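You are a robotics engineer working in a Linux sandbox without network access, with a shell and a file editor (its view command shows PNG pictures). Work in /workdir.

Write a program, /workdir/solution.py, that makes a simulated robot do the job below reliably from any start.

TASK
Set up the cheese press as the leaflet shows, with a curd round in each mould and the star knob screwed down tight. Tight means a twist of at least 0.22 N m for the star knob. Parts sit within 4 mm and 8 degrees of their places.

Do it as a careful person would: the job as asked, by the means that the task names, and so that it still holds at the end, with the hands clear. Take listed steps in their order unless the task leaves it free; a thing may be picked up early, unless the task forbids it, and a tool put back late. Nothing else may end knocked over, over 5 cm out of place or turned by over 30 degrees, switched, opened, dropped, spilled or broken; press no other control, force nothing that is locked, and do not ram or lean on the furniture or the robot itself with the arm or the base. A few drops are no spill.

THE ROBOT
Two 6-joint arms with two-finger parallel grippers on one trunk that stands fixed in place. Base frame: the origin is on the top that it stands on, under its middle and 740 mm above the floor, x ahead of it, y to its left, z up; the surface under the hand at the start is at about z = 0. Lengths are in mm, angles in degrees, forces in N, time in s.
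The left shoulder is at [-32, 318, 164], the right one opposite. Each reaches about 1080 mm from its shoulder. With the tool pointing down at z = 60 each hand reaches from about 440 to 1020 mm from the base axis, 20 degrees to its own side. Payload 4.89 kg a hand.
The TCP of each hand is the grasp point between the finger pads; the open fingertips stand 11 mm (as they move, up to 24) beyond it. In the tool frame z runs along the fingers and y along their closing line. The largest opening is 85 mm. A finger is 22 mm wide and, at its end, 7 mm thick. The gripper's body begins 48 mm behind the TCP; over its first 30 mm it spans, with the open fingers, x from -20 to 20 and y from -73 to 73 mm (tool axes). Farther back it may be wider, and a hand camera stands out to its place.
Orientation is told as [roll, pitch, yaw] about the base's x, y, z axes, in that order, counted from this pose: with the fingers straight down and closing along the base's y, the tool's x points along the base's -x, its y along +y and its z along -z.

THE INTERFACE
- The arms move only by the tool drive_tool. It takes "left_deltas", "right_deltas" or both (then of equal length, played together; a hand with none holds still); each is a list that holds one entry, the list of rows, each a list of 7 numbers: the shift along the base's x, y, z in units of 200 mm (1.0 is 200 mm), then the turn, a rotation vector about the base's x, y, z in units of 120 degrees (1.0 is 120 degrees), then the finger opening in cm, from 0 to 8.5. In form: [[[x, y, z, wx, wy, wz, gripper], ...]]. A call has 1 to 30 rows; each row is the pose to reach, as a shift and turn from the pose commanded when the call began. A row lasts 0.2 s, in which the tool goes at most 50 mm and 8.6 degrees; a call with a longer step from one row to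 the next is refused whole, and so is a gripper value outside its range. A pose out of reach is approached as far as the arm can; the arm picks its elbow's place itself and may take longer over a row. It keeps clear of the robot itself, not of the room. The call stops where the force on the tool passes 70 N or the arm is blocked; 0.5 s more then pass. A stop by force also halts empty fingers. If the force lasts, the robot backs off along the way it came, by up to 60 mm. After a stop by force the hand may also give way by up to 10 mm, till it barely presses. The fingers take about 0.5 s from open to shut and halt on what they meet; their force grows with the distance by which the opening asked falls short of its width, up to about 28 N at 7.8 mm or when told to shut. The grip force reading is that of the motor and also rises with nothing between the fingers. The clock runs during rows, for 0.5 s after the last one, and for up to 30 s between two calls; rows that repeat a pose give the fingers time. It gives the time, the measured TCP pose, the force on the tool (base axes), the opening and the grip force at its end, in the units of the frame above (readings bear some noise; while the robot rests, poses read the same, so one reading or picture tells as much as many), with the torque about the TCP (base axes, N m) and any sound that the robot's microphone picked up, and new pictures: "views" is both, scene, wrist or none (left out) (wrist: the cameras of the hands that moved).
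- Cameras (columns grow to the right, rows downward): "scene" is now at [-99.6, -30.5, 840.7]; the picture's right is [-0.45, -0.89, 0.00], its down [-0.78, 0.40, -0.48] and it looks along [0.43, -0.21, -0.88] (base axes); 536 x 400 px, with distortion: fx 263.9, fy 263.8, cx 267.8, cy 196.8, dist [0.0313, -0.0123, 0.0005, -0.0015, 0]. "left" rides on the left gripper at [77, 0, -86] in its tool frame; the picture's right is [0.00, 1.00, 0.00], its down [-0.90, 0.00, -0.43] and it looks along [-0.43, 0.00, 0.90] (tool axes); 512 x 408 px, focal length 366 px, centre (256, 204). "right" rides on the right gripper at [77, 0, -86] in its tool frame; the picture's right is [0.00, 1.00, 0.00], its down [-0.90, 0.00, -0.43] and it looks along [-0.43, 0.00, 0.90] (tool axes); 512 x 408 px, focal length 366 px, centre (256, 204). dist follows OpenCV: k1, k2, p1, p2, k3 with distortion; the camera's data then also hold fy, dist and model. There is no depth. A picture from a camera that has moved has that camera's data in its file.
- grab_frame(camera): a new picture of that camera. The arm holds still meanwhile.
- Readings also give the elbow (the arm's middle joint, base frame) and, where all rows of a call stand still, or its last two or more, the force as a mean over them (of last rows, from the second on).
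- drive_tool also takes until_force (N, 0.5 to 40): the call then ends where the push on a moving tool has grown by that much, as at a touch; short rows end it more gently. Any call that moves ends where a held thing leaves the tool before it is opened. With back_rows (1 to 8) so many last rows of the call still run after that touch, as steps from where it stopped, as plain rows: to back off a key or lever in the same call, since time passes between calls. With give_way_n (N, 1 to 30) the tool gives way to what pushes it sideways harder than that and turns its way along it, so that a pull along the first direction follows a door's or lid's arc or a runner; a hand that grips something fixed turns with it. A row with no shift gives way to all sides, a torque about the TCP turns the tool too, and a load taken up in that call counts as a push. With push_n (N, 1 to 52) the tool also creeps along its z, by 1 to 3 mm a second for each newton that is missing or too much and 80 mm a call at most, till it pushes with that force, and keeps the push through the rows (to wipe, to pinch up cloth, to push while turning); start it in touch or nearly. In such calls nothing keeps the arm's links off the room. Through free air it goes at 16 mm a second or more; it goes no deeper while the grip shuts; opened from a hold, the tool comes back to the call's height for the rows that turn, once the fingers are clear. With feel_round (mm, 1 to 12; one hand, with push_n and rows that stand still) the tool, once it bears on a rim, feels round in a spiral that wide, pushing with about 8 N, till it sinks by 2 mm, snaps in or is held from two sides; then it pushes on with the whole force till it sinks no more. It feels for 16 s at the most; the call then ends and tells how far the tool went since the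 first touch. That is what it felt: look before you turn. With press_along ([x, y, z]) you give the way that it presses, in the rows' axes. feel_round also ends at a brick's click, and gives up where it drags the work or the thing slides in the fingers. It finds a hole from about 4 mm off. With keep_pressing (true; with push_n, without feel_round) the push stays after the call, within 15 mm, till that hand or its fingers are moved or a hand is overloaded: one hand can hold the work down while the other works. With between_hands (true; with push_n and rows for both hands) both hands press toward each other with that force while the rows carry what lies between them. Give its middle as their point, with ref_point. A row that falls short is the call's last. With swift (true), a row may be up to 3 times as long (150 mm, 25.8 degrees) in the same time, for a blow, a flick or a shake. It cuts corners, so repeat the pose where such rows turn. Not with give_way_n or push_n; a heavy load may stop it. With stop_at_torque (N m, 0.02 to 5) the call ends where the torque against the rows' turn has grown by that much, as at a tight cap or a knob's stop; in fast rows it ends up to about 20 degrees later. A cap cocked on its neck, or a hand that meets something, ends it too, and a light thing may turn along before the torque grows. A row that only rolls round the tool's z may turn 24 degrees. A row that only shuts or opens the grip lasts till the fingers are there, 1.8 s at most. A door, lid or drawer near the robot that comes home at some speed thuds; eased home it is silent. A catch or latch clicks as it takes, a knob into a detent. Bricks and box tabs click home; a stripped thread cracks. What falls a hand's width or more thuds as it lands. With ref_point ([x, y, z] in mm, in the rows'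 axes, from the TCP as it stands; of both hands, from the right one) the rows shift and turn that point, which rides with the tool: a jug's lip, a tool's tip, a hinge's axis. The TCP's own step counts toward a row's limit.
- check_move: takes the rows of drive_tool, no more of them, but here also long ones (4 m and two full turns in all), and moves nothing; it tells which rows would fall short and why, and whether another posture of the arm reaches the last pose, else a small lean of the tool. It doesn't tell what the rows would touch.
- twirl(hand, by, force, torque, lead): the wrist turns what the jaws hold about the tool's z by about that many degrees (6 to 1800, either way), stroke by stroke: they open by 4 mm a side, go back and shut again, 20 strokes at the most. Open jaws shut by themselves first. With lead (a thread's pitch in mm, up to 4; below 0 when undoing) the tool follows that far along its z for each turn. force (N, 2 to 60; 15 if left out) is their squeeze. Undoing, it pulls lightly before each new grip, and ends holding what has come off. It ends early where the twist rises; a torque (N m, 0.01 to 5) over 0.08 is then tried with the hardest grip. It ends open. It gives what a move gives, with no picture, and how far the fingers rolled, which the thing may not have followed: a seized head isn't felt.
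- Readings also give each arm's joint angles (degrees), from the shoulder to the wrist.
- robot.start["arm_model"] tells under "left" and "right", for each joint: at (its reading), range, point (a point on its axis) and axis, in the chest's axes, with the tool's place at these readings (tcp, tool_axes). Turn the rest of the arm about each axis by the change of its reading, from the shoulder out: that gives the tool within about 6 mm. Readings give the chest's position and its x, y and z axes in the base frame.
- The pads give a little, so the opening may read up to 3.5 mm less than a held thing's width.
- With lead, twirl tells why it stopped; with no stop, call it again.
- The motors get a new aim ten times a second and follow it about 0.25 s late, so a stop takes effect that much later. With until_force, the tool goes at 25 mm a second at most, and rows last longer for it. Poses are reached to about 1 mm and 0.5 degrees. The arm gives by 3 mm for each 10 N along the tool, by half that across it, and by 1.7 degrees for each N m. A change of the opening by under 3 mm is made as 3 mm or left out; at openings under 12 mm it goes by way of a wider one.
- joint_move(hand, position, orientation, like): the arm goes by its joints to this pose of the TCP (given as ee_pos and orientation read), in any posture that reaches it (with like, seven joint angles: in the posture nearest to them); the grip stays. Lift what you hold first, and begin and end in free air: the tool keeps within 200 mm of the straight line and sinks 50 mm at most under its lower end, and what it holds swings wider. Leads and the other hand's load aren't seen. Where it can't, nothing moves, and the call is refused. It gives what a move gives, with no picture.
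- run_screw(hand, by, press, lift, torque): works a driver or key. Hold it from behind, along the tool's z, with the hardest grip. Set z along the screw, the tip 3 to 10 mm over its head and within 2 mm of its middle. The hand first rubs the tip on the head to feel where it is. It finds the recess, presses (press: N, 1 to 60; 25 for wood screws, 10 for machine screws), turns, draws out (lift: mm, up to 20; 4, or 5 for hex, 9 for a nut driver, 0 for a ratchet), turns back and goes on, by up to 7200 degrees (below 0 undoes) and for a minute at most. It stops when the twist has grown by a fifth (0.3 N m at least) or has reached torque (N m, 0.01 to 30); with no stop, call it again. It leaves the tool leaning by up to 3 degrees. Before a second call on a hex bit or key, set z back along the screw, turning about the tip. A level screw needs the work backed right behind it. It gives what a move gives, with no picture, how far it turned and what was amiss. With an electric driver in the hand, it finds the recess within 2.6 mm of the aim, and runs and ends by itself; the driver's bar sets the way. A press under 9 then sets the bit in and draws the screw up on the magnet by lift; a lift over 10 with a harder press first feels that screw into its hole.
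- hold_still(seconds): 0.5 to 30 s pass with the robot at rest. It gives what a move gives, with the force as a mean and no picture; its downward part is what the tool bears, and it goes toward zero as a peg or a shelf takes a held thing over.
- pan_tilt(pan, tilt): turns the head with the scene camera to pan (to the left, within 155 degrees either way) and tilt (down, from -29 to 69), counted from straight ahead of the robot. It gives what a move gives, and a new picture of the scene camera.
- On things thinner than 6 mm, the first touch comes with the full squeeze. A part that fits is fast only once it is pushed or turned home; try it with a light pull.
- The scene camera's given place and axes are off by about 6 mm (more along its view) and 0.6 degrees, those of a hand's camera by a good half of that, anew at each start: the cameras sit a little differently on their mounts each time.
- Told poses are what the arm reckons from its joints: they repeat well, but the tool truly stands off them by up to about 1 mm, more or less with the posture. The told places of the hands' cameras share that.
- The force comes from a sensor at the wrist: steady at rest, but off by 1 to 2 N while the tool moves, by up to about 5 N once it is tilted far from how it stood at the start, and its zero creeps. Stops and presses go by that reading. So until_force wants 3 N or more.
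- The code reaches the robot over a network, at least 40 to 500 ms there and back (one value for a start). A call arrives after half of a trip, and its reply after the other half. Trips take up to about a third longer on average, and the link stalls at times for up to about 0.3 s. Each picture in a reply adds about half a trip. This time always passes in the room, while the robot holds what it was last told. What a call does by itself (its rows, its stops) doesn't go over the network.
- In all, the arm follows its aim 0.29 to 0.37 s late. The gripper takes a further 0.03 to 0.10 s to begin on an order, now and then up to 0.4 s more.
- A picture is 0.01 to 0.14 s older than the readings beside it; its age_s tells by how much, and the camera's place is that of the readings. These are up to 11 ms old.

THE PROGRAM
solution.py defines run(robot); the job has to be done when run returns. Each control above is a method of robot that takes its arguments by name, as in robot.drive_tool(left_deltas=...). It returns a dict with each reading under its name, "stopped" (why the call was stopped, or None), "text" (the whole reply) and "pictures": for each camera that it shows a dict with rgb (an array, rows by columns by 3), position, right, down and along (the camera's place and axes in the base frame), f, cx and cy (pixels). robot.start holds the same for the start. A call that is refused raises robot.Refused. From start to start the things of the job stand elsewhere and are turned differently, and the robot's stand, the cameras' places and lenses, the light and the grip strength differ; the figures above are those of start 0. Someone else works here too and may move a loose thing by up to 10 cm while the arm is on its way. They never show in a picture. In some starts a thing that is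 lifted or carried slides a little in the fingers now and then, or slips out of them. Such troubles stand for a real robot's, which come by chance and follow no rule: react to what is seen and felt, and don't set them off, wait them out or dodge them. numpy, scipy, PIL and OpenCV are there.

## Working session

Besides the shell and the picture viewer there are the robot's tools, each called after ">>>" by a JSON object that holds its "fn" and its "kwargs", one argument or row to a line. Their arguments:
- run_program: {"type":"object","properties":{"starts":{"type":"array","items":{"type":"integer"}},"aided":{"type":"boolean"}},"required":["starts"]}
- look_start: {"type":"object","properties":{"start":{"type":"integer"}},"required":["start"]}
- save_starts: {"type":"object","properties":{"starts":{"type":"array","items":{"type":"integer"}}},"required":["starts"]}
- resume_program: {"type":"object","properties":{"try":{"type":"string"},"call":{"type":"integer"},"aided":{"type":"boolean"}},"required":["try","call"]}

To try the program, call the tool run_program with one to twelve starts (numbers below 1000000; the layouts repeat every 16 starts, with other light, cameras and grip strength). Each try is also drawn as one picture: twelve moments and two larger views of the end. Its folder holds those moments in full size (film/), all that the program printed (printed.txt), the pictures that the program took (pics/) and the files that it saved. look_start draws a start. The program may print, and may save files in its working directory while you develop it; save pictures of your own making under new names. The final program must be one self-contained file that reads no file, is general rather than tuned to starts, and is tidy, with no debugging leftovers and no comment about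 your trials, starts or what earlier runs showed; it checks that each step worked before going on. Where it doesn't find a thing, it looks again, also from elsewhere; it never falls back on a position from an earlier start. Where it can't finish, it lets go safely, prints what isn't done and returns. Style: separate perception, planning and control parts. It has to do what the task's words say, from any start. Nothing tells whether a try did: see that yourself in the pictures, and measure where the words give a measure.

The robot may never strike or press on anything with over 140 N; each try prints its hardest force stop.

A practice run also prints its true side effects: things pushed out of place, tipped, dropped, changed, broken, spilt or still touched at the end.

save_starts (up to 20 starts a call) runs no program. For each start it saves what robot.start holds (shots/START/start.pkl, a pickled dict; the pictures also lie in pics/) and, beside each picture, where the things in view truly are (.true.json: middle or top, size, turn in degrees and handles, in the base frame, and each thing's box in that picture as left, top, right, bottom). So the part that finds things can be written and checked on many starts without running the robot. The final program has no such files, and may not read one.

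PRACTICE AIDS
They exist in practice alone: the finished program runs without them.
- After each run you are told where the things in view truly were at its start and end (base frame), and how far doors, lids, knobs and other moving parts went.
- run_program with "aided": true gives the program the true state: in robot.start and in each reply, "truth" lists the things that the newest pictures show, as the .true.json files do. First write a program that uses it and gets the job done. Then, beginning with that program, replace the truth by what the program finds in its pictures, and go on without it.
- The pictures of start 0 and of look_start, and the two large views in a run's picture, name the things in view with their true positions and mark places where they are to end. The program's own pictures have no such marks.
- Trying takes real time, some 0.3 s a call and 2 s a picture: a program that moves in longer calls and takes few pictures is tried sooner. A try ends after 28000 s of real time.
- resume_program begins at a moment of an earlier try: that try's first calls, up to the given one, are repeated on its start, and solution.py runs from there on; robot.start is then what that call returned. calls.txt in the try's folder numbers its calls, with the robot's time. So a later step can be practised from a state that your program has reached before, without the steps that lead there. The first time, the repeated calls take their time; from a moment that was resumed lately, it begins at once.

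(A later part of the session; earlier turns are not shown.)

```bash
cd /workdir/dev; cat src/05_shapes.py src/12_fit.py
```

```text
# =============================================================================
# SHAPES: each is a set of upright slabs (x, y, half length, half width, radius, bottom, top, bore radius)
# =============================================================================

def disc(radius, bottom, top, x=0.0, y=0.0, bore=0.0):
    return [x, y, 0.0, 0.0, radius, bottom, top, bore]


def block(half_x, half_y, bottom, top, x=0.0, y=0.0):
    return [x, y, half_x, half_y, 0.0, bottom, top, 0.0]


def leaflet_slabs(count=10):
    """A stepped block round the leaflet and its prop."""
    levels = np.linspace(0, LEAFLET_RIDGE[2], count + 1)
    fronts, backs = (np.linspace(y, LEAFLET_RIDGE[1], count + 1) for y in (LEAFLET_FOOT[1], -LEAFLET_FOOT[1]))
    return [block(LEAFLET_FOOT[0], (back - front) / 2, bottom, top, y=(back + front) / 2)
            for front, back, bottom, top in zip(fronts, backs, levels, levels[1:])]


LEAFLET_FOOT, LEAFLET_RIDGE = np.array([210.0, -98.0, 0.0]), np.array([210.0, 56.0, 265.0])
SEAT_OFFSET = 52.0
POST_TOP = 181.0
SHAPES = {kind: np.array(slabs) for kind, slabs in {
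    "base": [block(125, 65, 0, 24), disc(5, 24, POST_TOP - 2), disc(4, 24, POST_TOP)]
            + [disc(3.5, 24, 34, x, y) for x in (-66, 66) for y in (-52, 52)],
    "pan": [block(99, 45, 0, 3), disc(9.7, 3, 24, bore=5.75)]
           + [disc(33, 3, 12, x, bore=32) for x in (-SEAT_OFFSET, SEAT_OFFSET)]
           + [disc(32.5, 3, 9.5, x, bore=30) for x in (-SEAT_OFFSET, SEAT_OFFSET)]
           + [block(100, 1.15, 0, 19.5, y=y) for y in (-44.85, 44.85)]
           + [block(1.15, 46, 0, 19.5, x=x) for x in (-98.85, 98.85)],
    "mould": [disc(29, 0, 56, bore=26.2), disc(28, 0, 4)],
    "curd": [disc(24, 3, 43), disc(21.3, 0, 46)],
    "follower": [disc(25, 1, 10.7), disc(12, 10.7, 33.5), disc(5, 33.5, 49), disc(2.5, 35, 52)],
    "bar": [block(80, 17, 0, 16), disc(8, 0, 16, bore=5.75)]
           + [disc(8, 0, 16, x, bore=6.25) for x in (-SEAT_OFFSET, SEAT_OFFSET)],
    "spring": [disc(9.7, 0, 29, bore=7.5)],
    "washer": [disc(13.8, 0, 8.7, bore=6.5)],
    "knob": [disc(21, 8, 22, bore=5.5), disc(11, 0, 8, bore=5.5)]
            + [disc(5, 8, 22, 20.5 * np.cos(a), 20.5 * np.sin(a)) for a in np.arange(6) * np.pi / 3],
    "slate": [block(85, 40, 0, 6)],
    "board": [block(90, 35, 0, 7.5)] + [disc(5, 7.5, 28, x) for x in (-60, 0, 60)],
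    "leaflet": leaflet_slabs(),
}.items()}
EDGE_SPACING = {kind: float(np.clip((slabs[:, 2] + slabs[:, 4]).max() / 12, 1.2, 4.0)) for kind, slabs in SHAPES.items()}


def finger_reach(opening):
    """How far the fingertips stand beyond the TCP."""
    link = 57.15
    return 24.4 - link + np.sqrt(link ** 2 - (opening / 2 - 5.7) ** 2)


def hand_slabs(narrow, wide=None):
    """The hand in tool axes, with all the room that the fingers sweep between two openings."""
    wide = narrow if wide is None else wide
    tip, inner, outer = finger_reach(narrow), narrow / 2, wide / 2
    slabs = [block(20, 68, -96, -47), disc(38, -200, -94), block(12, 17, -121, -80, x=-42),
             block(17, 13, -118, -80, x=81), block(16, 8, -124, -98, x=52)]
    for side in (-1, 1):
        for half_x, near, far, back, front in ((11, inner, outer + 7.5, tip - 38, tip),
                                               (10, inner + 5, outer + 14, tip - 46, tip - 6),
                                               (17, inner + 1, outer + 31, -50, tip - 42)):
            slabs.append(block(half_x, (far - near) / 2, back, front, y=side * (far + near) / 2))
    return np.array(slabs)


FINGER_SLABS = slice(5, None)


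def slab_distance(points, slabs):
    """Signed distance of points from the nearest of the slabs."""
    p = points[..., None, :]
    dx, dy = np.abs(p[..., 0] - slabs[:, 0]) - slabs[:, 2], np.abs(p[..., 1] - slabs[:, 1]) - slabs[:, 3]
    aside = np.hypot(np.maximum(dx, 0), np.maximum(dy, 0)) + np.minimum(np.maximum(dx, dy), 0) - slabs[:, 4]
    above = np.maximum(slabs[:, 5] - p[..., 2], p[..., 2] - slabs[:, 6])
    outside = np.hypot(np.maximum(aside, 0), np.maximum(above, 0))
    return (outside + np.minimum(np.maximum(aside, above), 0)).min(axis=-1)


def plan_distance(points, slab):
    """Signed distance of points from a slab's outline, seen from above."""
    return slab_distance(points, np.array([[*slab[:5], -1e4, 1e4]]))


def outline(slab, spacing):
    """Points round a slab's outline, seen from above, and their outward normals."""
    x, y, half_x, half_y, radius = slab[:5]
    if radius:
        count = 4 * max(2, int(np.ceil(np.pi * radius / 2 / spacing)))
        angle = np.arange(count) * 2 * np.pi / count
        normals = np.stack([np.cos(angle), np.sin(angle)], axis=1)
        return radius * normals + (x, y), normals
    points, normals = [], []
    for normal, across, along in (((1, 0), half_x, half_y), ((0, 1), half_y, half_x),
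                                  ((-1, 0), half_x, half_y), ((0, -1), half_y, half_x)):
        steps = np.linspace(-along, along, int(np.ceil(2 * along / spacing)) + 1)
        points.append(across * np.array(normal) + steps[:, None] * (-normal[1], normal[0]))
        normals.append(np.tile(normal, (len(steps), 1)))
    return np.vstack(points) + (x, y), np.vstack(normals).astype(float)


def at_height(points, z):
    return np.concatenate([points, np.broadcast_to(z, points.shape[:-1])[..., None]], axis=-1)


def lattice(*axes):
    return np.stack(np.meshgrid(*axes, indexing="ij"), axis=-1).reshape(-1, len(axes))


def top_face(slab, spacing, inset=0.0):
    """A grid of points on a slab's top, so far inside its outline."""
    steps = [np.arange(-(half // spacing), half // spacing + 1) * spacing for half in slab[2:4] + slab[4]]
    points = at_height(lattice(*steps) + slab[:2], slab[6])
    return points[plan_distance(points, slab) <= -inset]


def skin(slabs, spacing=6.0):
    """Points all over the sides and tops of slabs."""
    points = []
    for slab in np.array(slabs):
        levels = np.linspace(slab[5], slab[6], int(np.ceil((slab[6] - slab[5]) / (2 * spacing))) + 1)
        points += [at_height(outline(slab, spacing)[0], z) for z in levels] + [top_face(slab, 1.7 * spacing)]
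    return np.vstack(points)


SKINS = {kind: skin(slabs, 12.0 if kind == "leaflet" else 6.0) for kind, slabs in SHAPES.items()}
MAST_FOOT = np.array([disc(46, 0, 48), block(32, 30, 48, 90), block(90, 27, 88, 106, x=-15), disc(30, 88, 114, -78)])
MAST_SKIN = skin(MAST_FOOT)
MAST_CAPSULES = (np.array([[0.0, 0.0, 100.0], [-130.0, 0.0, 830.0]]),
                 np.array([[-160.0, 0.0, 780.0], [-130.0, 0.0, 900.0]]), np.array([19.0, 110.0]))


class Thing:
    """Something on the table. Its pose is that of the middle of its underside."""

    def __init__(self, kind, pose):
        self.kind, self.pose = kind, pose

    @property
    def middle(self):
        return moved(self.pose, UP * SKINS[self.kind][:, 2].max() / 2)

    def points(self):
        return moved(self.pose, SKINS[self.kind])

    def capsule(self):
        """The ends and the radius of a capsule that holds it."""
        points = SKINS[self.kind]
        low, high = points.min(axis=0), points.max(axis=0)
        half = np.array([high[0] - high[1] / 2, 0, 0]) * (high[0] > 2 * high[1])
        centre = (low + high) / 2
        radius = np.linalg.norm(points - centre - np.clip(points - centre, -half, half), axis=1).max()
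        return moved(self.pose, centre - half), moved(self.pose, centre + half), radius


LYING_TILT = {"spring": 90.0, "curd": 90.0, "mould": 90.0, "follower": 117.5}
REVERSIBLE = ("spring", "curd")


def is_lying(thing):
    return tilt_of(thing.pose) > 45


def is_tipped(thing):
    return thing.kind in LYING_TILT and tilt_of(thing.pose) > 20


def end_for_end(kind):
    return shift(z=SHAPES[kind][:, 6].max()) @ turn(x=180)


def grounded(kind, axes):
    """The pose in which a thing with some axes touches the table, with its middle over the origin."""
    thing = Thing(kind, shift(*-axes[:3, 3]) @ axes)
    return shift(*-thing.middle[:2], -thing.points()[:, 2].min()) @ thing.pose
# =============================================================================
# PERCEPTION: fitting the things' edges to pictures
# =============================================================================

def fixed_edges(slabs, spacing):
    """Points and tangents along the rims of slabs, without the stretches that lie in another slab."""
    points, tangents = [], []
    for slab in slabs:
        rims = [(*outline(slab, spacing), slab[6], -0.3), (*outline(slab, spacing), slab[5], 0.3)]
        if slab[7]:
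            ring, outward = outline(disc(slab[7], 0, 0, *slab[:2]), spacing / 2)
            rims.append((ring, -outward, slab[6], -0.3))
        for ring, outward, z, inward in rims:
            bare = ~inside(at_height(ring + 0.4 * outward, z + inward), slabs)
            bare &= ~inside(at_height(ring - 0.4 * outward, z - inward), slabs)
            points.append(at_height(ring, z)[bare])
            tangents.append(at_height(outward[:, ::-1] * (-1, 1), 0.0)[bare])
    return np.vstack(points), np.vstack(tangents)


def inside(points, slabs):
    """Which points lie in the material of slabs; a bore goes through all slabs at its height."""
    bored = np.linalg.norm(points[:, None, :2] - slabs[:, :2], axis=-1) < slabs[:, 7]
    bored &= (points[:, 2:] > slabs[:, 5]) & (points[:, 2:] < slabs[:, 6])
    return (slab_distance(points, slabs) < 0) & ~bored.any(axis=1)


def silhouettes(slabs, eye, spacing):
    """Points up both sides of the round slabs, as seen from an eye."""
    points = [np.zeros((0, 3))]
    for x, y, _, _, radius, bottom, top, _ in slabs[slabs[:, 4] > 0]:
        distance, bearing = np.hypot(eye[0] - x, eye[1] - y), np.arctan2(eye[1] - y, eye[0] - x)
        if distance > 1.3 * radius:
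            for angle in bearing + np.array([-1, 1]) * np.arccos(radius / distance):
                points.append(lattice([x + radius * np.cos(angle)], [y + radius * np.sin(angle)],
                                      np.arange(bottom + 1.5, top - 1.4, spacing)))
    points = np.vstack(points)
    return points, np.tile(UP, (len(points), 1))


EDGES = {kind: fixed_edges(slabs, EDGE_SPACING[kind]) for kind, slabs in SHAPES.items() if kind != "leaflet"}


def visible_edges(view, thing, others=()):
    """The points and tangents, in the thing's own frame, of its edges that a view should show."""
    eye, slabs = view.pose[:3, 3], SHAPES[thing.kind]
    sides = silhouettes(slabs, moved(inverse(thing.pose), eye), EDGE_SPACING[thing.kind])
    points, tangents = (np.vstack(pair) for pair in zip(EDGES[thing.kind], sides))
    placed = moved(thing.pose, points)
    seen = view.shows(placed) & ~hidden(eye, placed, thing.pose, slabs, -0.15)
    for other in others:
        if other is not thing:
            flat = thing.pose[2, 3] > other.pose[2, 3] + 1.5
            seen[seen] = ~hidden(eye, placed[seen] + 0.5 * UP, other.pose, SHAPES[other.kind], 0.0 if flat else 1.0)
    return points[seen], tangents[seen]


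def image_normals(view, points, tangents):
    """The pixels of edge points, and the directions across the edges in the picture."""
    pixels = view.pixels(points)
    along = view.pixels(points + 0.1 * tangents) - pixels
    return pixels, unit(along[..., ::-1] * (1, -1) + 1e-9)


def edge_offsets(view, pixels, normals, reach):
    """How far along each normal the picture's nearest clear edge lies, and how much it can be trusted."""
    steps = np.arange(-reach - 1.5, reach + 1.6, 0.5)
    lines = pixels[:, None] + steps[:, None] * normals[:, None]
    sideways = normals[:, None, ::-1] * (1, -1)
    profiles = np.mean([sample(view.rgb, lines + aside * sideways) for aside in (-1.2, 0, 1.2)], axis=0)
    level = profiles.mean(axis=(1, 2))[:, None] + 25
    slopes = np.linalg.norm(profiles[:, 2:] - profiles[:, :-2], axis=-1) / level
    before, here, after = slopes[:, :-2], slopes[:, 1:-1], slopes[:, 2:]
    places = steps[2:-2] + 0.25 * (before - after) / np.minimum(before - 2 * here + after, -1e-6)
    trust = np.where((here >= before) & (here > after), here ** 2 / (here ** 2 + 0.05 ** 2), 0.0)
    best = np.argmax(trust * np.sqrt(here) * np.exp(-2 * (places.clip(-99, 99) / reach) ** 2), axis=1)
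    rows = np.arange(len(pixels))
    return places[rows, best].clip(-reach - 1, reach + 1), trust[rows, best]


def nudge(change):
    return shift(*change[:3]) @ turn(*change[3:])


def edge_equations(view, thing, edges, reach):
    """Weighted offsets of a thing's edges in a view, and how they answer to nudges of the thing and of the camera."""
    points, tangents = edges
    pixels, normals = image_normals(view, moved(thing.pose, points), tangents @ thing.pose[:3, :3].T)
    offsets, trust = edge_offsets(view, pixels, normals, reach)
    to_camera = inverse(view.pose) @ thing.pose
    local = moved(to_camera, points)
    pull = view.lens.focal / local[:, 2:] * np.column_stack([normals, -dot(normals, local[:, :2]) / local[:, 2]])
    own = pull @ to_camera[:3, :3]
    by_thing = np.hstack([own, np.radians(np.cross(points, own))])
    by_camera = -np.hstack([pull, np.radians(np.cross(local, pull))])
    weights = trust / (1 + (offsets / (0.25 * reach + 0.1)) ** 2) * INDEPENDENT_EDGES / (len(points) + 40) / 0.5 ** 2
    root = np.sqrt(weights)[:, None]
    return offsets * root[:, 0], by_thing * root, by_camera * root, trust * (np.abs(offsets) < 1.3)


INDEPENDENT_EDGES = 40.0


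def fit(things, spreads, views, others=(), reaches=(5, 3, 3, 2, 2, 2), mount_spread=None):
    """Moves things until their edges lie on those in the views, and with a mount spread the camera on its hand too.

    Spreads tell how far each of a pose's three shifts and three turns may be off.
    Gives, per thing, the share of its edges that was found.
    """
    stiffness = 1 / np.concatenate([*spreads, np.full(6, 1e-4) if mount_spread is None else mount_spread]) ** 2
    change, starts, mount = np.zeros(len(stiffness)), [thing.pose for thing in things], views[0].mount
    for count, reach in enumerate(reaches):
        if count % 3 == 0:
            edges = [[visible_edges(view, thing, others) for view in views] for thing in things]
        matrix, vector, found = np.diag(stiffness), -stiffness * change, [[np.zeros(0)] for _ in things]
        for index, thing in enumerate(things):
            columns = np.r_[6 * index:6 * index + 6, len(change) - 6:len(change)]
            for view, seen in zip(views, edges[index]):
                if len(seen[0]) >= 8:
                    offsets, *slopes, hits = edge_equations(view, thing, seen, reach)
                    slopes = np.hstack(slopes)
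                    matrix[np.ix_(columns, columns)] += slopes.T @ slopes
                    vector[columns] += slopes.T @ offsets
                    found[index].append(hits)
        change += np.linalg.solve(matrix, vector)
        for thing, start, own in zip(things, starts, change.reshape(-1, 6)):
            thing.pose = start @ nudge(own)
        if mount_spread is not None:
            for view in views:
                view.mount = mount @ nudge(change[-6:])
    return [np.concatenate(hits).sum() / (len(np.concatenate(hits)) + 8) for hits in found]
```

```bash
cd /workdir/dev; cat src/30_grasp.py src/32_press.py
```

```text
# =============================================================================
# PLANNING: grasps, and the ways to and from them
# =============================================================================

def grip_rule(width, pinch, lowest, approaches, hold, release, most_tilt, sites=((0, 0, 0, 0),)):
    """How a kind is held: its width at the pinch's height, how low the pads go and the openings to use.

    Sites are the x, y and yaw of the hand on the thing, each with a cost.
    """
    return SimpleNamespace(**locals())


PAN_SITES = ([(-32, y, 0, 0) for y in (-44.85, 44.85)] + [(32, y, 0, 8) for y in (-44.85, 44.85)]
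             + [(x, 0, 90, 25) for x in (-99.8, 99.8)])
BAR_SITES = [(0, 0, 0, 0), (-30, 0, 0, 14), (-64, 0, 0, 24), (64, 0, 0, 28)]
GRIPS = {"pan": grip_rule(2.3, 15, 5.5, (8,), 0, 8, 15, PAN_SITES),
         "mould": grip_rule(58, 46, 32, (76, 66), 50, 67, 45),
         "curd": grip_rule(48, 42, 36, (68, 57), 43.5, 57, 15),
         "follower": grip_rule(24, 28, 14, (42, 32), 14, 36, 45),
         "bar": grip_rule(34, 12, 6, (48, 41), 24, 44, 45, BAR_SITES),
         "spring": grip_rule(19, 21, 8, (34, 26), 11, 29, 45),
         "washer": grip_rule(28, 8, 1.8, (42, 35), 18, 36, 15),
         "knob": grip_rule(45, 16, 4, (62, 54), 35, 56, 30)}
PAD_HALF_WIDTH = 11.0
MOST_LEAN = 45.0
WAY_SHARES = np.array([0.0, 0.07, 0.17, 0.32, 0.52, 0.75, 1.0])
GOOD_MERIT, POOR_MERIT = 52.0, 5.0
RUN_UP = 11.0
STRETCHED_ELBOW = 26.0


def grasps(kind, tipped=False):
    """Tool poses in a thing's frame with their tilts and costs, the cheapest first. A tipped thing has more."""
    rule, result = GRIPS[kind], []
    ways = [(rule.pinch, rule.pinch - rule.lowest, tilt, tilt) for tilt in range(-rule.most_tilt, rule.most_tilt + 1, 15)]
    if tipped:
        pinch, fallen = rule.pinch if kind == "follower" else SHAPES[kind][:, 6].max() / 2, LYING_TILT[kind]
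        below = min(15.0, moved(ATTITUDES[kind][1].rest, pinch * UP)[2] - 1.2)
        leans = {"follower": [-MOST_LEAN], "mould": [-MOST_LEAN, 0.0, MOST_LEAN]}.get(kind, [-MOST_LEAN, 0.0])
        ways += [(pinch, below, side * (fallen + lean), lean) for lean in leans for side in ((1, -1) if lean else (1,))]
    for pinch, below, tilt, lean in ways:
        depth = (below - PAD_HALF_WIDTH * abs(np.sin(np.radians(lean)))) / np.cos(np.radians(lean))
        for x, y, yaw, cost in rule.sites:
            pose = standing(x, y, pinch, yaw) @ pointing_down(0, tilt) @ shift(z=depth - finger_reach(rule.width))
            result.append(SimpleNamespace(pose=pose, tilt=tilt, cost=cost + 0.6 * abs(tilt)))
    return sorted(result, key=lambda grasp: grasp.cost)


def attitude_on_table(load):
    """How a load is set down: upright, or as near to that as the hand can lean, or else on its side."""
    level = pointing_down() @ load.pose
    lean = np.degrees(np.arctan2(level[0, 2], level[2, 2]))
    if abs(lean) < MOST_LEAN + 3:
        return np.eye(4)
    left = 90.0 if abs(lean) > 82 else abs(lean) - MOST_LEAN
    return grounded(load.kind, turn(y=np.sign(lean) * left - lean) @ level)


def come_to_rest(kind, pose):
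    """A thing as it stands once it has been let go on the table."""
    thing = Thing(kind, pose)
    return thing if is_lying(thing) else Thing(kind, standing(*pose[:2, 3], 0.0, yaw_of(pose)))


def yaws(step):
    return np.array([turn(z=yaw) for yaw in np.arange(0, 360, step)])


def twins(thing):
    """Turns of a thing's frame that leave it looking the same."""
    turns = yaws(SYMMETRY.get(thing.kind, 15))
    if is_tipped(thing) and thing.kind in REVERSIBLE:
        return np.vstack([turns, end_for_end(thing.kind) @ turns])
    return turns


def exits(end, load, clear_of=None):
    """Straight moves, with their costs, from a grasp into free air. They lie in the plane between the fingers.

    Off a thing that reaches up to a given height, the move is upright.
    """
    *ends, radius = load.capsule()
    rise = max((clear_of or LOW_TRAVEL) + 12 + radius - moved(end, np.array(ends))[:, 2].min(), LOW_TRAVEL + 32 - end[2, 3])
    if clear_of:
        return [(rise * UP, 0.0)]
    closing = end[:3, 1]
    up = unit(UP - closing * closing[2])
    ahead = np.cross(closing, up)
    lean = np.round(np.degrees(np.arctan2(-end[:3, 2] @ ahead, -end[:3, 2] @ up)))
    angles = {0.0, lean, *np.clip([lean - 35, lean + 35], -50, 50)}
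    return [(rise / up[2] * (up + np.tan(np.radians(angle)) * ahead), 0.25 * abs(angle)) for angle in angles]


class Planner:
    """Finds which hand can take a thing where, and how."""

    def __init__(self, room):
        self.room = room
        self.failed = {hand: np.zeros((0, 6)) for hand in HANDS}

    @contextmanager
    def trying(self, hand, way):
        """Holds any trouble that comes up against a way, so that others are preferred afterwards."""
        try:
            yield
        except Trouble:
            self.failed[hand] = np.vstack([self.failed[hand], way.joints[0]])
            raise

    def distrust(self, hand, joints):
        return 12 * (joint_distance(joints, self.failed[hand]) < 120).sum(axis=-1)

    def best_way(self, space, poses, load, openings, near, clear_of=None):
        """The best straight way between free air and the grasp of a load in one of some poses, or None."""
        ends = poses @ inverse(load.pose)
        level = (np.abs(ends[:, 2, 1]) < 0.6) & (ends[:, 2, 2] < -0.65)
        ways = [SimpleNamespace(end=end, out=out, cost=cost + 40 * end[2, 1] ** 2)
                for end in ends[level] for out, cost in exits(end, load, clear_of)]
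        if not ways:
            return None
        tools = np.array([[shift(*(share * way.out)) @ way.end for share in WAY_SHARES] for way in ways])
        joints = joint_angles(space.hand, tools).reshape(len(ways), -1, 6)
        rows = np.flatnonzero(within_limits(joints).all(axis=1))
        if not len(rows):
            return None
        margins = space.way_margins(joints[rows], openings[0], load)
        hopes = margins / 2 + 24 - joint_distance(joints[rows, -1], near) / 150 - [ways[row].cost for row in rows]
        hopes -= (STRETCHED_ELBOW - joints[rows, :, 2].min(axis=1)).clip(0)
        hopes -= self.distrust(space.hand, joints[rows, :1])
        best = None
        for hope, row in sorted(zip(hopes[margins > 0], rows[margins > 0]), reverse=True):
            for opening, cost in zip(openings, (0, 10)):
                if best and hope - cost <= best.merit:
                    break
                gap = space.hand_gap(tools[row], hand_slabs(GRIPS[load.kind].width, opening))
                if gap > 1.5 and not clear_of:
                    gap = min(gap, 2 * space.load_gap(tools[row, 1:], load))
                merit = hope - cost - 2 * max(0.0, 12 - gap)
                if gap > 1.5 and (best is None or merit > best.merit):
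                    best = SimpleNamespace(**vars(ways[row]), joints=joints[row], opening=opening, merit=merit, gap=gap)
        return best

    def pick(self, space, thing, grasp, near):
        """The best way to a grasp on a thing. A tipped follower has to be passed at the width of its disc."""
        openings = (66, 58) if thing.kind == "follower" and is_tipped(thing) else GRIPS[thing.kind].approaches
        return self.best_way(space, thing.pose @ twins(thing), Thing(thing.kind, inverse(grasp.pose)), openings, near)

    def picks(self, thing, postures, instead_of=None):
        """All ways to take a thing up, the best first."""
        plans = [SimpleNamespace(thing=thing, hand=hand, grasp=grasp, pick=pick, merit=pick.merit - grasp.cost)
                 for hand in HANDS for space in [Space(self.room, hand, [instead_of or thing])]
                 for grasp in grasps(thing.kind, is_tipped(thing)) if (pick := self.pick(space, thing, grasp, postures[hand]))]
        return sorted(plans, key=lambda plan: -plan.merit)

    def place(self, space, load, goal, near):
        return self.best_way(space, goal.poses, load, [GRIPS[load.kind].release], near, goal.clear_of)

    def direct(self, thing, goal, postures, instead_of=None):
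        """The best plan to take a thing straight to a goal, or None."""
        spaces, best = [Space(self.room, hand, [instead_of or thing]) for hand in HANDS], None
        for grasp in grasps(thing.kind, is_tipped(thing)):
            if best and best.merit > GOOD_MERIT - grasp.cost + 8 * (grasp.cost == best.grasp.cost):
                break
            for space in spaces if thing.kind != "knob" or not grasp.tilt else ():
                pick = self.pick(space, thing, grasp, postures[space.hand])
                place = pick and self.place(space, Thing(thing.kind, inverse(grasp.pose)), goal, pick.joints[-1])
                if place and (best is None or pick.merit + place.merit - grasp.cost > best.merit):
                    best = SimpleNamespace(thing=thing, hand=space.hand, grasp=grasp, pick=pick, place=place, goal=goal,
                                           merit=pick.merit + place.merit - grasp.cost)
        return best

    def rests(self, load, hands, without=()):
        """Goals on the bare table with room for a load, the handiest for some hands first."""
        spots, size = at_height(self.room.bare_cells, 0.0), SKINS[load.kind][:, 0].max()
        room = cKDTree(self.room.obstacles(without).data[:, :2]).query(spots[:, :2])[0]
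        room = np.minimum(room, self.room.within_edges(spots).min(axis=1) - 30) - size
        reaches = np.array([np.linalg.norm((spots - FOOT[hand])[:, :2], axis=1) for hand in hands])
        costs = (np.abs(reaches - 560) - 180).clip(0).sum(axis=0) + 3 * (70 - room).clip(0)
        costs += 0.15 * np.linalg.norm(spots - self.room.all("base")[0].pose[:3, 3], axis=1)
        order = np.argsort(costs)
        return [SimpleNamespace(poses=shift(*spot) @ yaws(15) @ attitude_on_table(load), clear_of=None, side=None)
                for spot in spots[order][room[order] > 15][:12]]

    def staged(self, thing, goal, postures):
        """A plan to set a thing down where it is easier to take, or None."""
        spaces = {hand: Space(self.room, hand, [thing]) for hand in HANDS}
        plain = Thing(thing.kind, inverse(grasps(thing.kind)[0].pose))
        takers = [hand for hand in HANDS if self.place(spaces[hand], plain, goal, postures[hand])]
        for plan in self.picks(thing, postures)[:4]:
            hand, load = plan.hand, Thing(thing.kind, inverse(plan.grasp.pose))
            for rest in self.rests(load, {hand, hand if hand in takers else OTHER[hand]}, [thing]):
                place = self.place(spaces[hand], load, rest, plan.pick.joints[-1])
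                if place and self.is_handy(come_to_rest(thing.kind, place.end @ load.pose), goal, postures, thing):
                    return SimpleNamespace(**vars(plan), place=place, goal=rest)
        return None

    def is_handy(self, thing, goal, postures, instead_of):
        """Whether a thing could be taken straight to a goal or, if it lies, be set upright."""
        if is_lying(thing):
            return any(abs(plan.grasp.tilt) < 82 for plan in self.picks(thing, postures, instead_of))
        return self.direct(thing, goal, postures, instead_of) is not None

    def stroke(self, space, thing, heading, length, yaw):
        """The way down behind a thing for shut fingers that then push it some length along a heading, or None."""
        along, points = turn(z=heading)[:3, 0], thing.points()
        start = thing.middle - along * (dot(thing.middle - points, along).max() + RUN_UP + PAD_HALF_WIDTH)
        end = shift(*start[:2], points[:, 2].min() + 3 + finger_reach(0.0)) @ pointing_down(heading + yaw)
        way = SimpleNamespace(end=end, out=(LOW_TRAVEL + 50 - end[2, 3]) * UP, push=(length + RUN_UP) * along, opening=0.0)
        tools = np.array([shift(*(push + share * way.out)) @ end
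                          for push in np.linspace(way.push, 0, 4) for share in WAY_SHARES[::2]])
        joints = joint_angles(space.hand, tools)
        if not within_limits(joints).all() or space.way_margins(joints[None], 0.0)[0] < 0:
            return None
        way.joints, way.gap = joints[-4:], space.hand_gap(tools, hand_slabs(0.0))
        way.merit = min(way.gap, 12.0) - self.distrust(space.hand, way.joints[0])
        return way if way.gap > 1.5 else None

    def pushed(self, thing, goal, postures):
        """A plan to push a thing away from what keeps the fingers from getting round it, or None."""
        spaces = [Space(self.room, hand, [thing]) for hand in HANDS]
        headings = np.arange(0, 360, 90 if SYMMETRY.get(thing.kind) == 180 else 30) + yaw_of(thing.pose)
        for length, heading in lattice([35.0, 60.0, 90.0], headings):
            track = [Thing(thing.kind, shift(*turn(z=heading)[:3, 0] * gone) @ thing.pose) for gone in np.linspace(0, length, 6)]
            gaps = [spaces[0].thing_gap(passing) for passing in track]
            if min(gaps) < min(gaps[0], 5.0) - 2 or self.room.within_edges(track[-1].points()).min() < 30:
                continue
            plans = [SimpleNamespace(thing=thing, hand=space.hand, pick=way, goal=None, merit=way.merit)
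                     for space in spaces for yaw in (0, 90, -90) if (way := self.stroke(space, thing, heading, length, yaw))]
            if plans and self.is_handy(track[-1], goal, postures, thing):
                return max(plans, key=lambda plan: plan.merit)
        return None
# =============================================================================
# PLANNING: what goes where on the press
# =============================================================================

STEPS = ("pan", "mould", "mould", "curd", "curd", "follower", "follower", "bar", "spring", "washer", "knob")
SEAT_HEIGHT = {"pan": 25.0, "mould": 29.0, "curd": 32.5, "follower": 78.5,
               "bar": 112.5, "spring": 128.5, "washer": 158.5, "knob": 167.0}
ENTRY_HEIGHT = {"mould": 37.0, "curd": 85.0, "follower": 85.0}
RELEASE_ABOVE_SEAT = {"curd": 20.5, "knob": 8.0}


class Press:
    """The base and the parts that are on it so far."""

    def __init__(self):
        self.base = None
        self.parts = {}
        self.in_doubt = False

    def sides(self, kind):
        """The free places for a kind: either side of the post, or on it."""
        return [side for side in ((-1, 1) if STEPS.count(kind) == 2 else (0,)) if (kind, side) not in self.parts]

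    def guides(self, kind, side):
        """The things that a part has to fit onto or into."""
        if kind == "mould":
            return [self.parts["pan", 0]]
        if kind in ("curd", "follower"):
            return [self.parts["mould", side]]
        return [self.base] + ([self.parts["follower", -1], self.parts["follower", 1]] if kind == "bar" else [])

    def seat(self, kind, side):
        """The pose in which a part belongs."""
        guides = self.guides(kind, side)
        x, y, _ = moved(guides[0].pose, np.array([side * SEAT_OFFSET * (kind == "mould"), 0.0, 0.0]))
        yaw = yaw_of(self.base.pose)
        if kind == "bar":
            along = guides[2].pose[:2, 3] - guides[1].pose[:2, 3]
            yaw = np.degrees(np.arctan2(along[1], along[0]))
        return standing(x, y, self.base.pose[2, 3] + SEAT_HEIGHT[kind], yaw)

    def goal(self, kind, side):
        """The poses in which the hand may let go of a part."""
        pose = shift(z=RELEASE_ABOVE_SEAT.get(kind, 0.0)) @ self.seat(kind, side)
        return SimpleNamespace(poses=pose @ yaws(180 if kind in ("pan", "bar") else 15), clear_of=POST_TOP, side=side)
```

```bash
cd /workdir/dev; cat src/20_kin.py src/25_room.py; cat log.py; cat mkresume.py; cat n.sh; ls ../runs | tail -20
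```

```text
# =============================================================================
# PLANNING: arm kinematics and clearances
# =============================================================================

FOOT = {"left": np.array([60.0, 420.0, 164.0]), "right": np.array([60.0, -420.0, 164.0])}
SIDE = {"left": -1.0, "right": 1.0}
UPPER_ARM, FOREARM, WRIST_ASIDE, WRIST_AHEAD, WRIST_TO_TCP = 425.0, 392.0, 134.0, 100.0, 242.1
JOINT_LOW = np.array([-167.0, -92.0, 8.0, -63.0, 15.0, -172.0])
JOINT_HIGH = np.array([167.0, 109.0, 162.5, 270.0, 165.0, 172.0])


def arm_skeleton(hand, joints):
    """Joint centres, link directions and the tool pose for rows of six joint angles."""
    q = np.radians(np.atleast_2d(joints))
    side = SIDE[hand]
    cos, sin = np.cos(q[:, :1] * side), np.sin(q[:, :1] * side)
    ahead = np.hstack([cos, sin, 0 * cos])
    aside = side * np.hstack([-sin, cos, 0 * cos])
    lean, bend = q[:, 1:2], q[:, 1:2] + q[:, 2:3]
    pitch = bend - q[:, 3:4]
    elbow = FOOT[hand] + UPPER_ARM * (ahead * np.sin(lean) + UP * np.cos(lean))
    wrist = elbow + FOREARM * (ahead * np.sin(bend) + UP * np.cos(bend))
    out = ahead * np.cos(pitch) - UP * np.sin(pitch)
    back = ahead * np.sin(pitch) + UP * np.cos(pitch)
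    z = aside * np.cos(q[:, 4:5]) - back * np.sin(q[:, 4:5])
    roll = side * q[:, 5:6]
    x = -out * np.cos(roll) - np.cross(z, out) * np.sin(roll)
    knuckle = wrist + WRIST_ASIDE * aside + WRIST_AHEAD * out
    tool = np.tile(np.eye(4), (len(q), 1, 1))
    tool[:, :3, :] = np.stack([x, np.cross(z, x), z, knuckle + WRIST_TO_TCP * z], axis=-1)
    return SimpleNamespace(aside=aside, elbow=elbow, wrist=wrist, out=out, knuckle=knuckle, tool=tool)


def tool_poses(hand, joints):
    return arm_skeleton(hand, joints).tool


def joint_angles(hand, tools):
    """Elbow-up joint angles for tool poses; rows of NaN where a pose is out of reach."""
    tools = np.reshape(tools, (-1, 4, 4))
    side = SIDE[hand]
    x, z = tools[:, :3, 0], tools[:, :3, 2]
    knuckle = tools[:, :3, 3] - WRIST_TO_TCP * z - FOOT[hand]
    with np.errstate(invalid="ignore", divide="ignore"):
        heading = np.arctan2(knuckle[:, 1], knuckle[:, 0])
        heading -= side * np.arcsin(WRIST_ASIDE / np.hypot(knuckle[:, 0], knuckle[:, 1]))
        ahead = np.stack([np.cos(heading), np.sin(heading), 0 * heading], axis=1)
        aside = side * np.cross(UP, ahead)
        swing = np.arccos(np.clip(dot(z, aside), -1, 1))
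        pitch = np.arctan2(-dot(z, ahead), -z[:, 2])
        out = ahead * np.cos(pitch)[:, None] - UP * np.sin(pitch)[:, None]
        wrist = knuckle - WRIST_AHEAD * out
        reach, height = dot(wrist, ahead), wrist[:, 2]
        elbow = np.arccos((reach ** 2 + height ** 2 - UPPER_ARM ** 2 - FOREARM ** 2) / (2 * UPPER_ARM * FOREARM))
        lean = np.arctan2(reach, height) - np.arctan2(FOREARM * np.sin(elbow), UPPER_ARM + FOREARM * np.cos(elbow))
        roll = np.arctan2(-dot(x, np.cross(z, out)), -dot(x, out))
        q = np.degrees(np.stack([side * heading, lean, elbow, lean + elbow - pitch, swing, side * roll], axis=1))
        q[:, 0] = wrapped(q[:, 0])
        q[~within_limits(q, 0.0)] = np.nan
    return q


def within_limits(joints, spare=3.0):
    return ((joints >= JOINT_LOW + spare) & (joints <= JOINT_HIGH - spare)).all(axis=-1)


def arm_capsules(hand, joints, opening=WIDE_OPEN, load=None):
    """Both ends and the radii of capsules round an arm: seven for its links, then those of its hand and load."""
    s = arm_skeleton(hand, joints)
    foot = np.broadcast_to(FOOT[hand], s.elbow.shape)
    links = [(foot - 140 * UP, foot + 20 * UP, 66),
             (foot + 38 * s.aside, foot + 158 * s.aside, 61),
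             (foot + 138 * s.aside, s.elbow + 138 * s.aside, 52),
             (s.elbow + 27 * s.aside, s.elbow + 150 * s.aside, 58),
             (s.elbow + 7 * s.aside, s.wrist + 7 * s.aside, 40),
             (s.wrist - 13 * s.aside, s.wrist + 127 * s.aside, 41),
             (s.knuckle - 110 * s.out, s.knuckle + 10 * s.out, 41)]
    half = opening / 2
    carried = [((0, 0, -262), (0, 0, -110), 42), ((0, -50, -70), (0, 50, -70), 24),
               ((0, -half - 12, -32), (0, half + 12, -32), 21), ((0, -half, 8), (0, half, 8), 16),
               ((35, 0, -116), (81, 0, -99), 21), ((-42, 0, -110), (-42, 0, -92), 22)]
    for one, other, radius in carried + ([load.capsule()] if load else []):
        links.append((moved(s.tool, np.array(one, float)), moved(s.tool, np.array(other, float)), radius))
    ones, others, radii = zip(*links)
    return np.stack(ones, axis=1), np.stack(others, axis=1), np.array(radii, float)


def segment_gaps(a0, a1, b0, b1):
    """Shortest distances between two sets of line segments."""
    u, v, w = a1 - a0, b1 - b0, a0 - b0
    uu, uv, vv, uw, vw = dot(u, u) + 1e-9, dot(u, v), dot(v, v) + 1e-9, dot(u, w), dot(v, w)
    s = np.clip((uv * vw - vv * uw) / (uu * vv - uv ** 2 + 1e-6), 0, 1)
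    t = np.clip((uv * s + vw) / vv, 0, 1)
    s = np.clip((uv * t - uw) / uu, 0, 1)
    return np.linalg.norm(w + s[..., None] * u - t[..., None] * v, axis=-1)


def capsule_gaps(first, second):
    """Per row, the least gap between any capsule of the first set and any of the second."""
    (a0, a1, ra), (b0, b1, rb) = first, second
    gaps = segment_gaps(a0[..., :, None, :], a1[..., :, None, :], b0[..., None, :, :], b1[..., None, :, :])
    return (gaps - ra[:, None] - rb[None, :]).min(axis=(-2, -1))


def some(capsules, which):
    return capsules[0][..., which, :], capsules[1][..., which, :], capsules[2][which]


def spheres(capsules):
    """Centres and radii of spheres that fill capsules."""
    ones, others, radii = capsules
    counts = np.ceil(np.linalg.norm(ones[0] - others[0], axis=-1) / (0.8 * radii)).astype(int) + 1
    which = np.repeat(np.arange(len(radii)), counts)
    shares = np.concatenate([np.linspace(0, 1, count) for count in counts])[:, None]
    return ones[:, which] + shares * (others - ones)[:, which], radii[which]


def body_gaps(hand, arm):
    """Per row, the least gap of an arm's capsules to each other and to the other arm's foot."""
    other_foot = some(arm_capsules(OTHER[hand], np.zeros(6)), slice(0, 1))
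    return np.min([capsule_gaps(some(arm, slice(6, None)), some(arm, slice(0, 3))),
                   capsule_gaps(some(arm, slice(8, None)), some(arm, slice(4, 5))),
                   capsule_gaps(some(arm, slice(3, None)), other_foot)], axis=0)


def arm_gaps(hand, joints, other_arm):
    """Per row of joints, the gap between that arm, less its foot, and the other arm in any of its postures."""
    ones, others, radii = some(arm_capsules(hand, joints), slice(1, None))
    return capsule_gaps((ones[:, None], others[:, None], radii), some(other_arm, slice(1, None))).min(axis=1)


HIGH_TRAVEL, LOW_TRAVEL = 290.0, 70.0


class Room:
    """What is known of the surroundings: the table's edges, the things on it and other clutter."""

    def __init__(self, edges):
        self.edges = edges
        self.things, self.mistakes = [], []
        self.clutter = [self.far_strip()]
        self.bare_cells = np.zeros((0, 2))
        self.travel_height = HIGH_TRAVEL

    def far_strip(self):
        """Points over the table's far side. Tall things are assumed there until the table has been mapped."""
        far = np.argmin(self.edges[:, 2] + np.roll(self.edges[:, 2], 2) - self.edges[:, 0])
        points = at_height(lattice(*[np.arange(-1300.0, 1301.0, 20.0)] * 2), CLUTTER_HEIGHT)
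        insets = self.within_edges(points)
        return points[(insets.min(axis=1) > 0) & (insets[:, far] < 230)]

    def add(self, thing):
        """Enters a thing, in place of any clutter that it accounts for."""
        self.things.append(thing)
        self.clutter = [heap for heap in self.clutter if np.linalg.norm((heap.mean(axis=0) - thing.middle)[:2]) > 40
                        or thing.kind == "leaflet"]

    def trust(self, thing):
        """How much a sighting counts, given how often such a thing turned out not to be at that place."""
        return 0.6 ** sum(mistake.kind == thing.kind and np.linalg.norm(mistake.middle - thing.middle) < 40
                          for mistake in self.mistakes)

    def all(self, kind):
        return [thing for thing in self.things if thing.kind == kind]

    def obstacles(self, without=()):
        points = [thing.points() for thing in self.things if thing not in without]
        return cKDTree(np.vstack([*points, *self.clutter, MAST_SKIN]))

    def within_edges(self, points):
        return self.edges[:, 2] - points[..., :2] @ self.edges[:, :2].T

    def wall_gaps(self, points):
        """A wall is assumed at each edge of the table; behind the robot it is assumed farther out."""
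        return (self.within_edges(points) + 300 * (self.edges[:, 0] < -0.3)).min(axis=-1)

    def floor(self, points):
        """The least height for free travel; beyond the table there may be furniture."""
        return np.where(self.within_edges(points).min(axis=-1) > -60, self.travel_height, HIGH_TRAVEL)


class Space:
    """Where one arm may go. Its methods give margins in mm; below zero a posture is ruled out."""

    def __init__(self, room, hand, without=(), other_joints=None):
        self.room, self.hand = room, hand
        self.obstacles = room.obstacles(without)
        self.other_arm = None if other_joints is None else arm_capsules(OTHER[hand], other_joints)

    def margins(self, arm, bulky, own_gap=22.0):
        """Margins of an arm's capsules, of which only the bulky ones are compared with things on the table."""
        centres, radii = spheres(some(arm, slice(1, None)))
        margins = [body_gaps(self.hand, arm) - own_gap, capsule_gaps(some(arm, slice(2, None)), MAST_CAPSULES) - 14,
                   (self.room.wall_gaps(centres) - radii).min(axis=1) - 35]
        if self.other_arm is not None:
            margins.append(capsule_gaps(some(arm, slice(1, None)), self.other_arm) - 32)
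        centres, radii = spheres(some(arm, bulky))
        gaps = self.obstacles.query(centres, distance_upper_bound=120.0)[0] - radii
        margins += [gaps.min(axis=1) - 10, (centres[..., 2] - radii).min(axis=1) - 15]
        return np.min(margins, axis=0).clip(None, 30)

    def travel_margins(self, joints, opening=WIDE_OPEN, load=None):
        """Margins for moving freely, well above the loose things."""
        joints = np.atleast_2d(joints)
        reachable = np.isfinite(joints).all(axis=1)
        arm = arm_capsules(self.hand, np.nan_to_num(joints), opening, load)
        ones, others, radii = some(arm, slice(4, None))
        heights = np.min([(ends[..., 2] - radii - self.room.floor(ends)).min(axis=1) for ends in (ones, others)], axis=0)
        return np.where(reachable, np.minimum(self.margins(arm, slice(1, None)), heights), -1e3)

    def way_margins(self, joints, opening, load=None):
        """Margins of straight ways, given as rows of postures, that lead from among the things up into free air."""
        arm = arm_capsules(self.hand, np.nan_to_num(joints).reshape(-1, 6))
        margins = self.margins(arm, slice(1, 7), own_gap=16.0).reshape(len(joints), -1).min(axis=1)
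        return np.minimum(margins, 30 + 2 * self.travel_margins(joints[:, -1], opening, load).clip(None, 0))

    def hand_gap(self, tools, slabs):
        """The least gap, over some poses, between the hand's true shape and what it could come down on."""
        corners = np.vstack([at_height(outline(slab, 50.0)[0], z) for slab in slabs for z in slab[5:7]])
        gap = 30.0
        for tool in tools:
            lowest = moved(tool, corners)[:, 2].min()
            near = self.obstacles.data[self.obstacles.query_ball_point(moved(tool, -85 * UP), 135.0)]
            near = moved(inverse(tool), near[near[:, 2] > lowest - 0.8])
            gap = slab_distance(near, slabs).min(initial=gap) if lowest > 0.5 else -1.0
            if gap < 0:
                break
        return gap

    def load_gap(self, tools, load):
        """The least gap, over some poses, between what the hand holds and anything else."""
        points = moved(tools[:, None], load.points())
        return min(30.0, self.obstacles.query(points, distance_upper_bound=30.0)[0].min())

    def thing_gap(self, thing):
        """The gap between a thing and anything else but what it stands on."""
        near = self.obstacles.data[self.obstacles.query_ball_point(thing.middle, 150.0)]
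        near = near[near[:, 2] > thing.points()[:, 2].min() + 2]
        return slab_distance(moved(inverse(thing.pose), near), SHAPES[thing.kind]).min(initial=30.0)

    def route(self, start, goal, opening=WIDE_OPEN, load=None, caution=0.0):
        """Postures to pass through in straight joint moves, from one posture to another, with a margin to spare."""
        ends = np.array([start, goal])
        slack = np.minimum(self.travel_margins(ends, opening, load) - caution, 0) - 1

        def free(one, other):
            joints = np.linspace(one, other, int(joint_distance(one, other) / 15) + 2)
            near_end = joint_distance(joints[:, None], ends) < 150
            return (self.travel_margins(joints, opening, load) >= caution + (near_end * slack).min(axis=1)).all()

        if free(start, goal):
            return ends
        random = np.random.default_rng()
        raised = [joint_angles(self.hand, shift(z=z) @ tool_poses(self.hand, ends)) for z in (50, 100, 170, 250)]
        for count, spread, headings in ((80, 1.0, 0), (0, 0.0, 2), (0, 0.0, 5), (150, 1.5, 3), (400, 2.5, 5)):
            nodes = start + random.uniform(-0.1, 1.1, (count, 1)) * (goal - start)
            folds = folded(np.linspace(start[0], goal[0], headings), np.linspace(start[5], goal[5], min(headings, 3)))
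            nodes = np.vstack([nodes + spread * random.normal(size=(count, 4)) @ DETOURS, folds, *raised])
            nodes = nodes[within_limits(nodes, 0.0)]
            nodes = np.vstack([ends, nodes[self.travel_margins(nodes, opening, load) > caution + 4]])
            chain = shortest_chain(nodes, free, patience=100 + 60 * headings)
            if chain is not None:
                return nodes[chain]
        raise Trouble(f"there is no free way for the {self.hand} arm")


FOLDS = ((0, 90), (-12, 100), (-22, 62), (-24, 90), (-35, 115), (-5, 40))
DETOURS = np.array([[25.0, 0, 0, 0, 0, 0], [0, 16, 0, 16, 0, 0], [0, 0, 18, 18, 0, 0], [0, 0, 0, 0, 0, 40]])


def folded(headings, rolls):
    """Postures with the hand drawn in and high, pointing down."""
    return np.reshape([[heading, lean, bend, lean + bend, 90.0, roll]
                       for heading in headings for roll in rolls for lean, bend in FOLDS], (-1, 6))


def joint_distance(one, other):
    """Roughly how far, in mm, some part of the arm goes between two postures."""
    return np.linalg.norm((one - other) * (13.0, 13.0, 10.0, 6.0, 5.0, 3.0), axis=-1)


def shortest_chain(nodes, free, patience):
    """Indices of a short chain of free steps from the first node to the second; steps are checked on demand."""
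    lengths = joint_distance(nodes[:, None], nodes) + 60
    checked = set()
    for _ in range(patience):
        before = dijkstra(lengths, indices=0, return_predecessors=True)[1]
        chain = [1]
        while chain[0] > 0:
            chain.insert(0, before[chain[0]])
        if chain[0] < 0:
            return None
        steps = [step for step in zip(chain, chain[1:]) if step not in checked]
        for one, other in steps:
            if not free(nodes[one], nodes[other]):
                lengths[one, other] = lengths[other, one] = 0
                break
            checked.add((one, other))
        else:
            return chain
    return None
import pickle,time,traceback,sys
np.set_printoptions(precision=1,suppress=True,linewidth=220)
LOG=[];STATE={}
def note(*a):
    with open('notes.txt','a') as f: print(STATE.get('t'),*[round(float(x),2) if isinstance(x,(float,np.floating)) else x for x in a],file=f)
_call=Arms.call
def _logged_call(self,control,**arguments):
    STATE['n']=STATE.get('n',0)+1
    o=_call(self,control,**arguments);STATE['t']=f"{STATE['n']}@{o['time_s']:.0f}"
    fr=[f.name for f in traceback.extract_stack()[:-1]]
    if control in('grab_frame','pan_tilt'):
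        cam=arguments.get('camera','scene');job=STATE.get('job');room=getattr(job,'room',None);mover=getattr(job,'mover',None)
        tag=[f for f in fr if f not in('look','look_round','<listcomp>')][-1]
        LOG.append(dict(tag=tag,n=STATE['n'],mount=self.optics[cam].mount,reading={k:o[k] for k in o if k not in('pictures','text','arm_model')},
            picture={cam:dict(o['pictures'][cam],rgb=cv2.imencode('.png',o['pictures'][cam]['rgb'])[1])},
            things=[(t.kind,t.pose.copy()) for t in room.things] if room else [],load={h:(l.kind,l.pose.copy()) for h,l in mover.load.items() if l} if mover else {}))
    elif control!='drive_tool': h=arguments.get('hand','right');note('   ',control,arguments,o[h+'_ee_pos'],o[h+'_orientation'],[l for l in o['text'].split('\n') if l and not l.startswith(('time_s','left_','right_','chest','head','truth'))])
    else:
        h='left' if 'left_deltas' in arguments else 'right';opt={k:v for k,v in arguments.items() if 'deltas' not in k}
        if opt or o['stopped'] or 'grip' in fr[-3:] or o.get('sound'):
            note('      ',fr[-2],opt,'z',o[h+'_ee_pos'][2],'F',o[h+'_wrist_force'],'T',o[h+'_wrist_torque'],'w',o[h+'_grip_width'],o[h+'_grasp_force'],o['stopped'] or '',o.get('sound') or '')
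        extra=[l for l in o['text'].split('\n') if l and not l.startswith(('time_s','left_','right_','chest','head','truth')) and 'joints allow' not in l and 'hardest press' not in l]
        if extra and (not o['stopped'] or 'feel_round' in opt): note('      text:',extra)
    return o
Arms.call=_logged_call
_init=Job.__init__
def _job_init(self,robot): STATE['job']=self;_init(self,robot)
Job.__init__=_job_init
_step=Job.step
def _job_step(self,kind,*a,**k):
    r=self.room;p=self.press
    STATE.setdefault('snaps',{})[STATE['n']]=dict(edges=r.edges,things=[(t.kind,t.pose.copy()) for t in r.things],clutter=list(r.clutter),bare=r.bare_cells,height=r.travel_height,
        parts={k:r.things.index(t) for k,t in p.parts.items()},opening=dict(self.arms.opening),
        optics={c:(o.camera_in_tool,vars(o.lens),o.mount,list(o.tables)) for c,o in self.arms.optics.items()})
    note('STEP',kind)
    return _step(self,kind,*a,**k)
Job.step=_job_step
_do=Job.do
def _job_do(self):
    try: _do(self)
    except Trouble: raise
    except Exception: note(traceback.format_exc());print('CRASH');raise
Job.do=_job_do
_print=print
def print(*a,**k):
    if 'file' not in k: note('PRINT',*a)
    _print(*a,**k)
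_run=run
def run(robot):
    try: _run(robot)
    except Exception: note(traceback.format_exc());raise
    finally: pickle.dump(LOG,open('log.pkl','wb'));pickle.dump(STATE.get('snaps'),open('snaps.pkl','wb'))
"""mkresume.py RUN CALL : builds solution.py that restores the snapshot taken at that call (a STEP)"""
import sys,snap,pickle,base64,zlib,os
run,n=sys.argv[1],int(sys.argv[2]);sn=snap.snaps(run);d=sn[n]
if not isinstance(d['clutter'],list): d['clutter']=[d['clutter']]
blob=base64.b64encode(zlib.compress(pickle.dumps(d))).decode()
open('/tmp/res.py','w').write(f'''
import base64,zlib
def _prepare(self):
    d=pickle.loads(zlib.decompress(base64.b64decode("{blob}")))
    r=Room(d['edges']);r.things=[Thing(k,p) for k,p in d['things']];r.clutter=d['clutter'];r.bare_cells=d['bare'];r.travel_height=d['height']
    self.equip(r);self.press.base=r.all('base')[0];self.press.parts={{k:r.things[i] for k,i in d['parts'].items()}};self.arms.opening=d['opening']
    for c,(cit,lens,mount,tables) in d['optics'].items():
        o=self.arms.optics[c]=Optics.__new__(Optics);o.camera_in_tool,o.lens,o.mount,o.tables=cit,SimpleNamespace(**lens),mount,tables
    STATE['n']={n}
Job.prepare=_prepare
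''')
os.system('python3 build.py log.py /tmp/res.py '+' '.join(sys.argv[3:]))
#!/bin/bash
# n.sh run_dir [from-pattern]
sed -n "/${2:-.}/,\$p" /workdir/runs/$1/notes.txt | sed 's/stopped in row \([0-9]*\) ([a-z]* hand): the force on the tool changed by as much as was asked/FS\1/; s/; the commanded pose now.*//; s/np.float64//g; s/array//g; s/  */ /g; s/\[ /[/g' | grep -v "feel {'until_force'.*[0-9] *$" | cut -c1-${3:-200}
025_start9
026_start9
027_start9
028_start9
029_start8
030_start9
031_start7
032_start27
033_start9
034_start27
035_start27
036_start9
037_start32
037_start33
037_start35
037_start36
037_start37
037_start38
037_start39
037_start42
```

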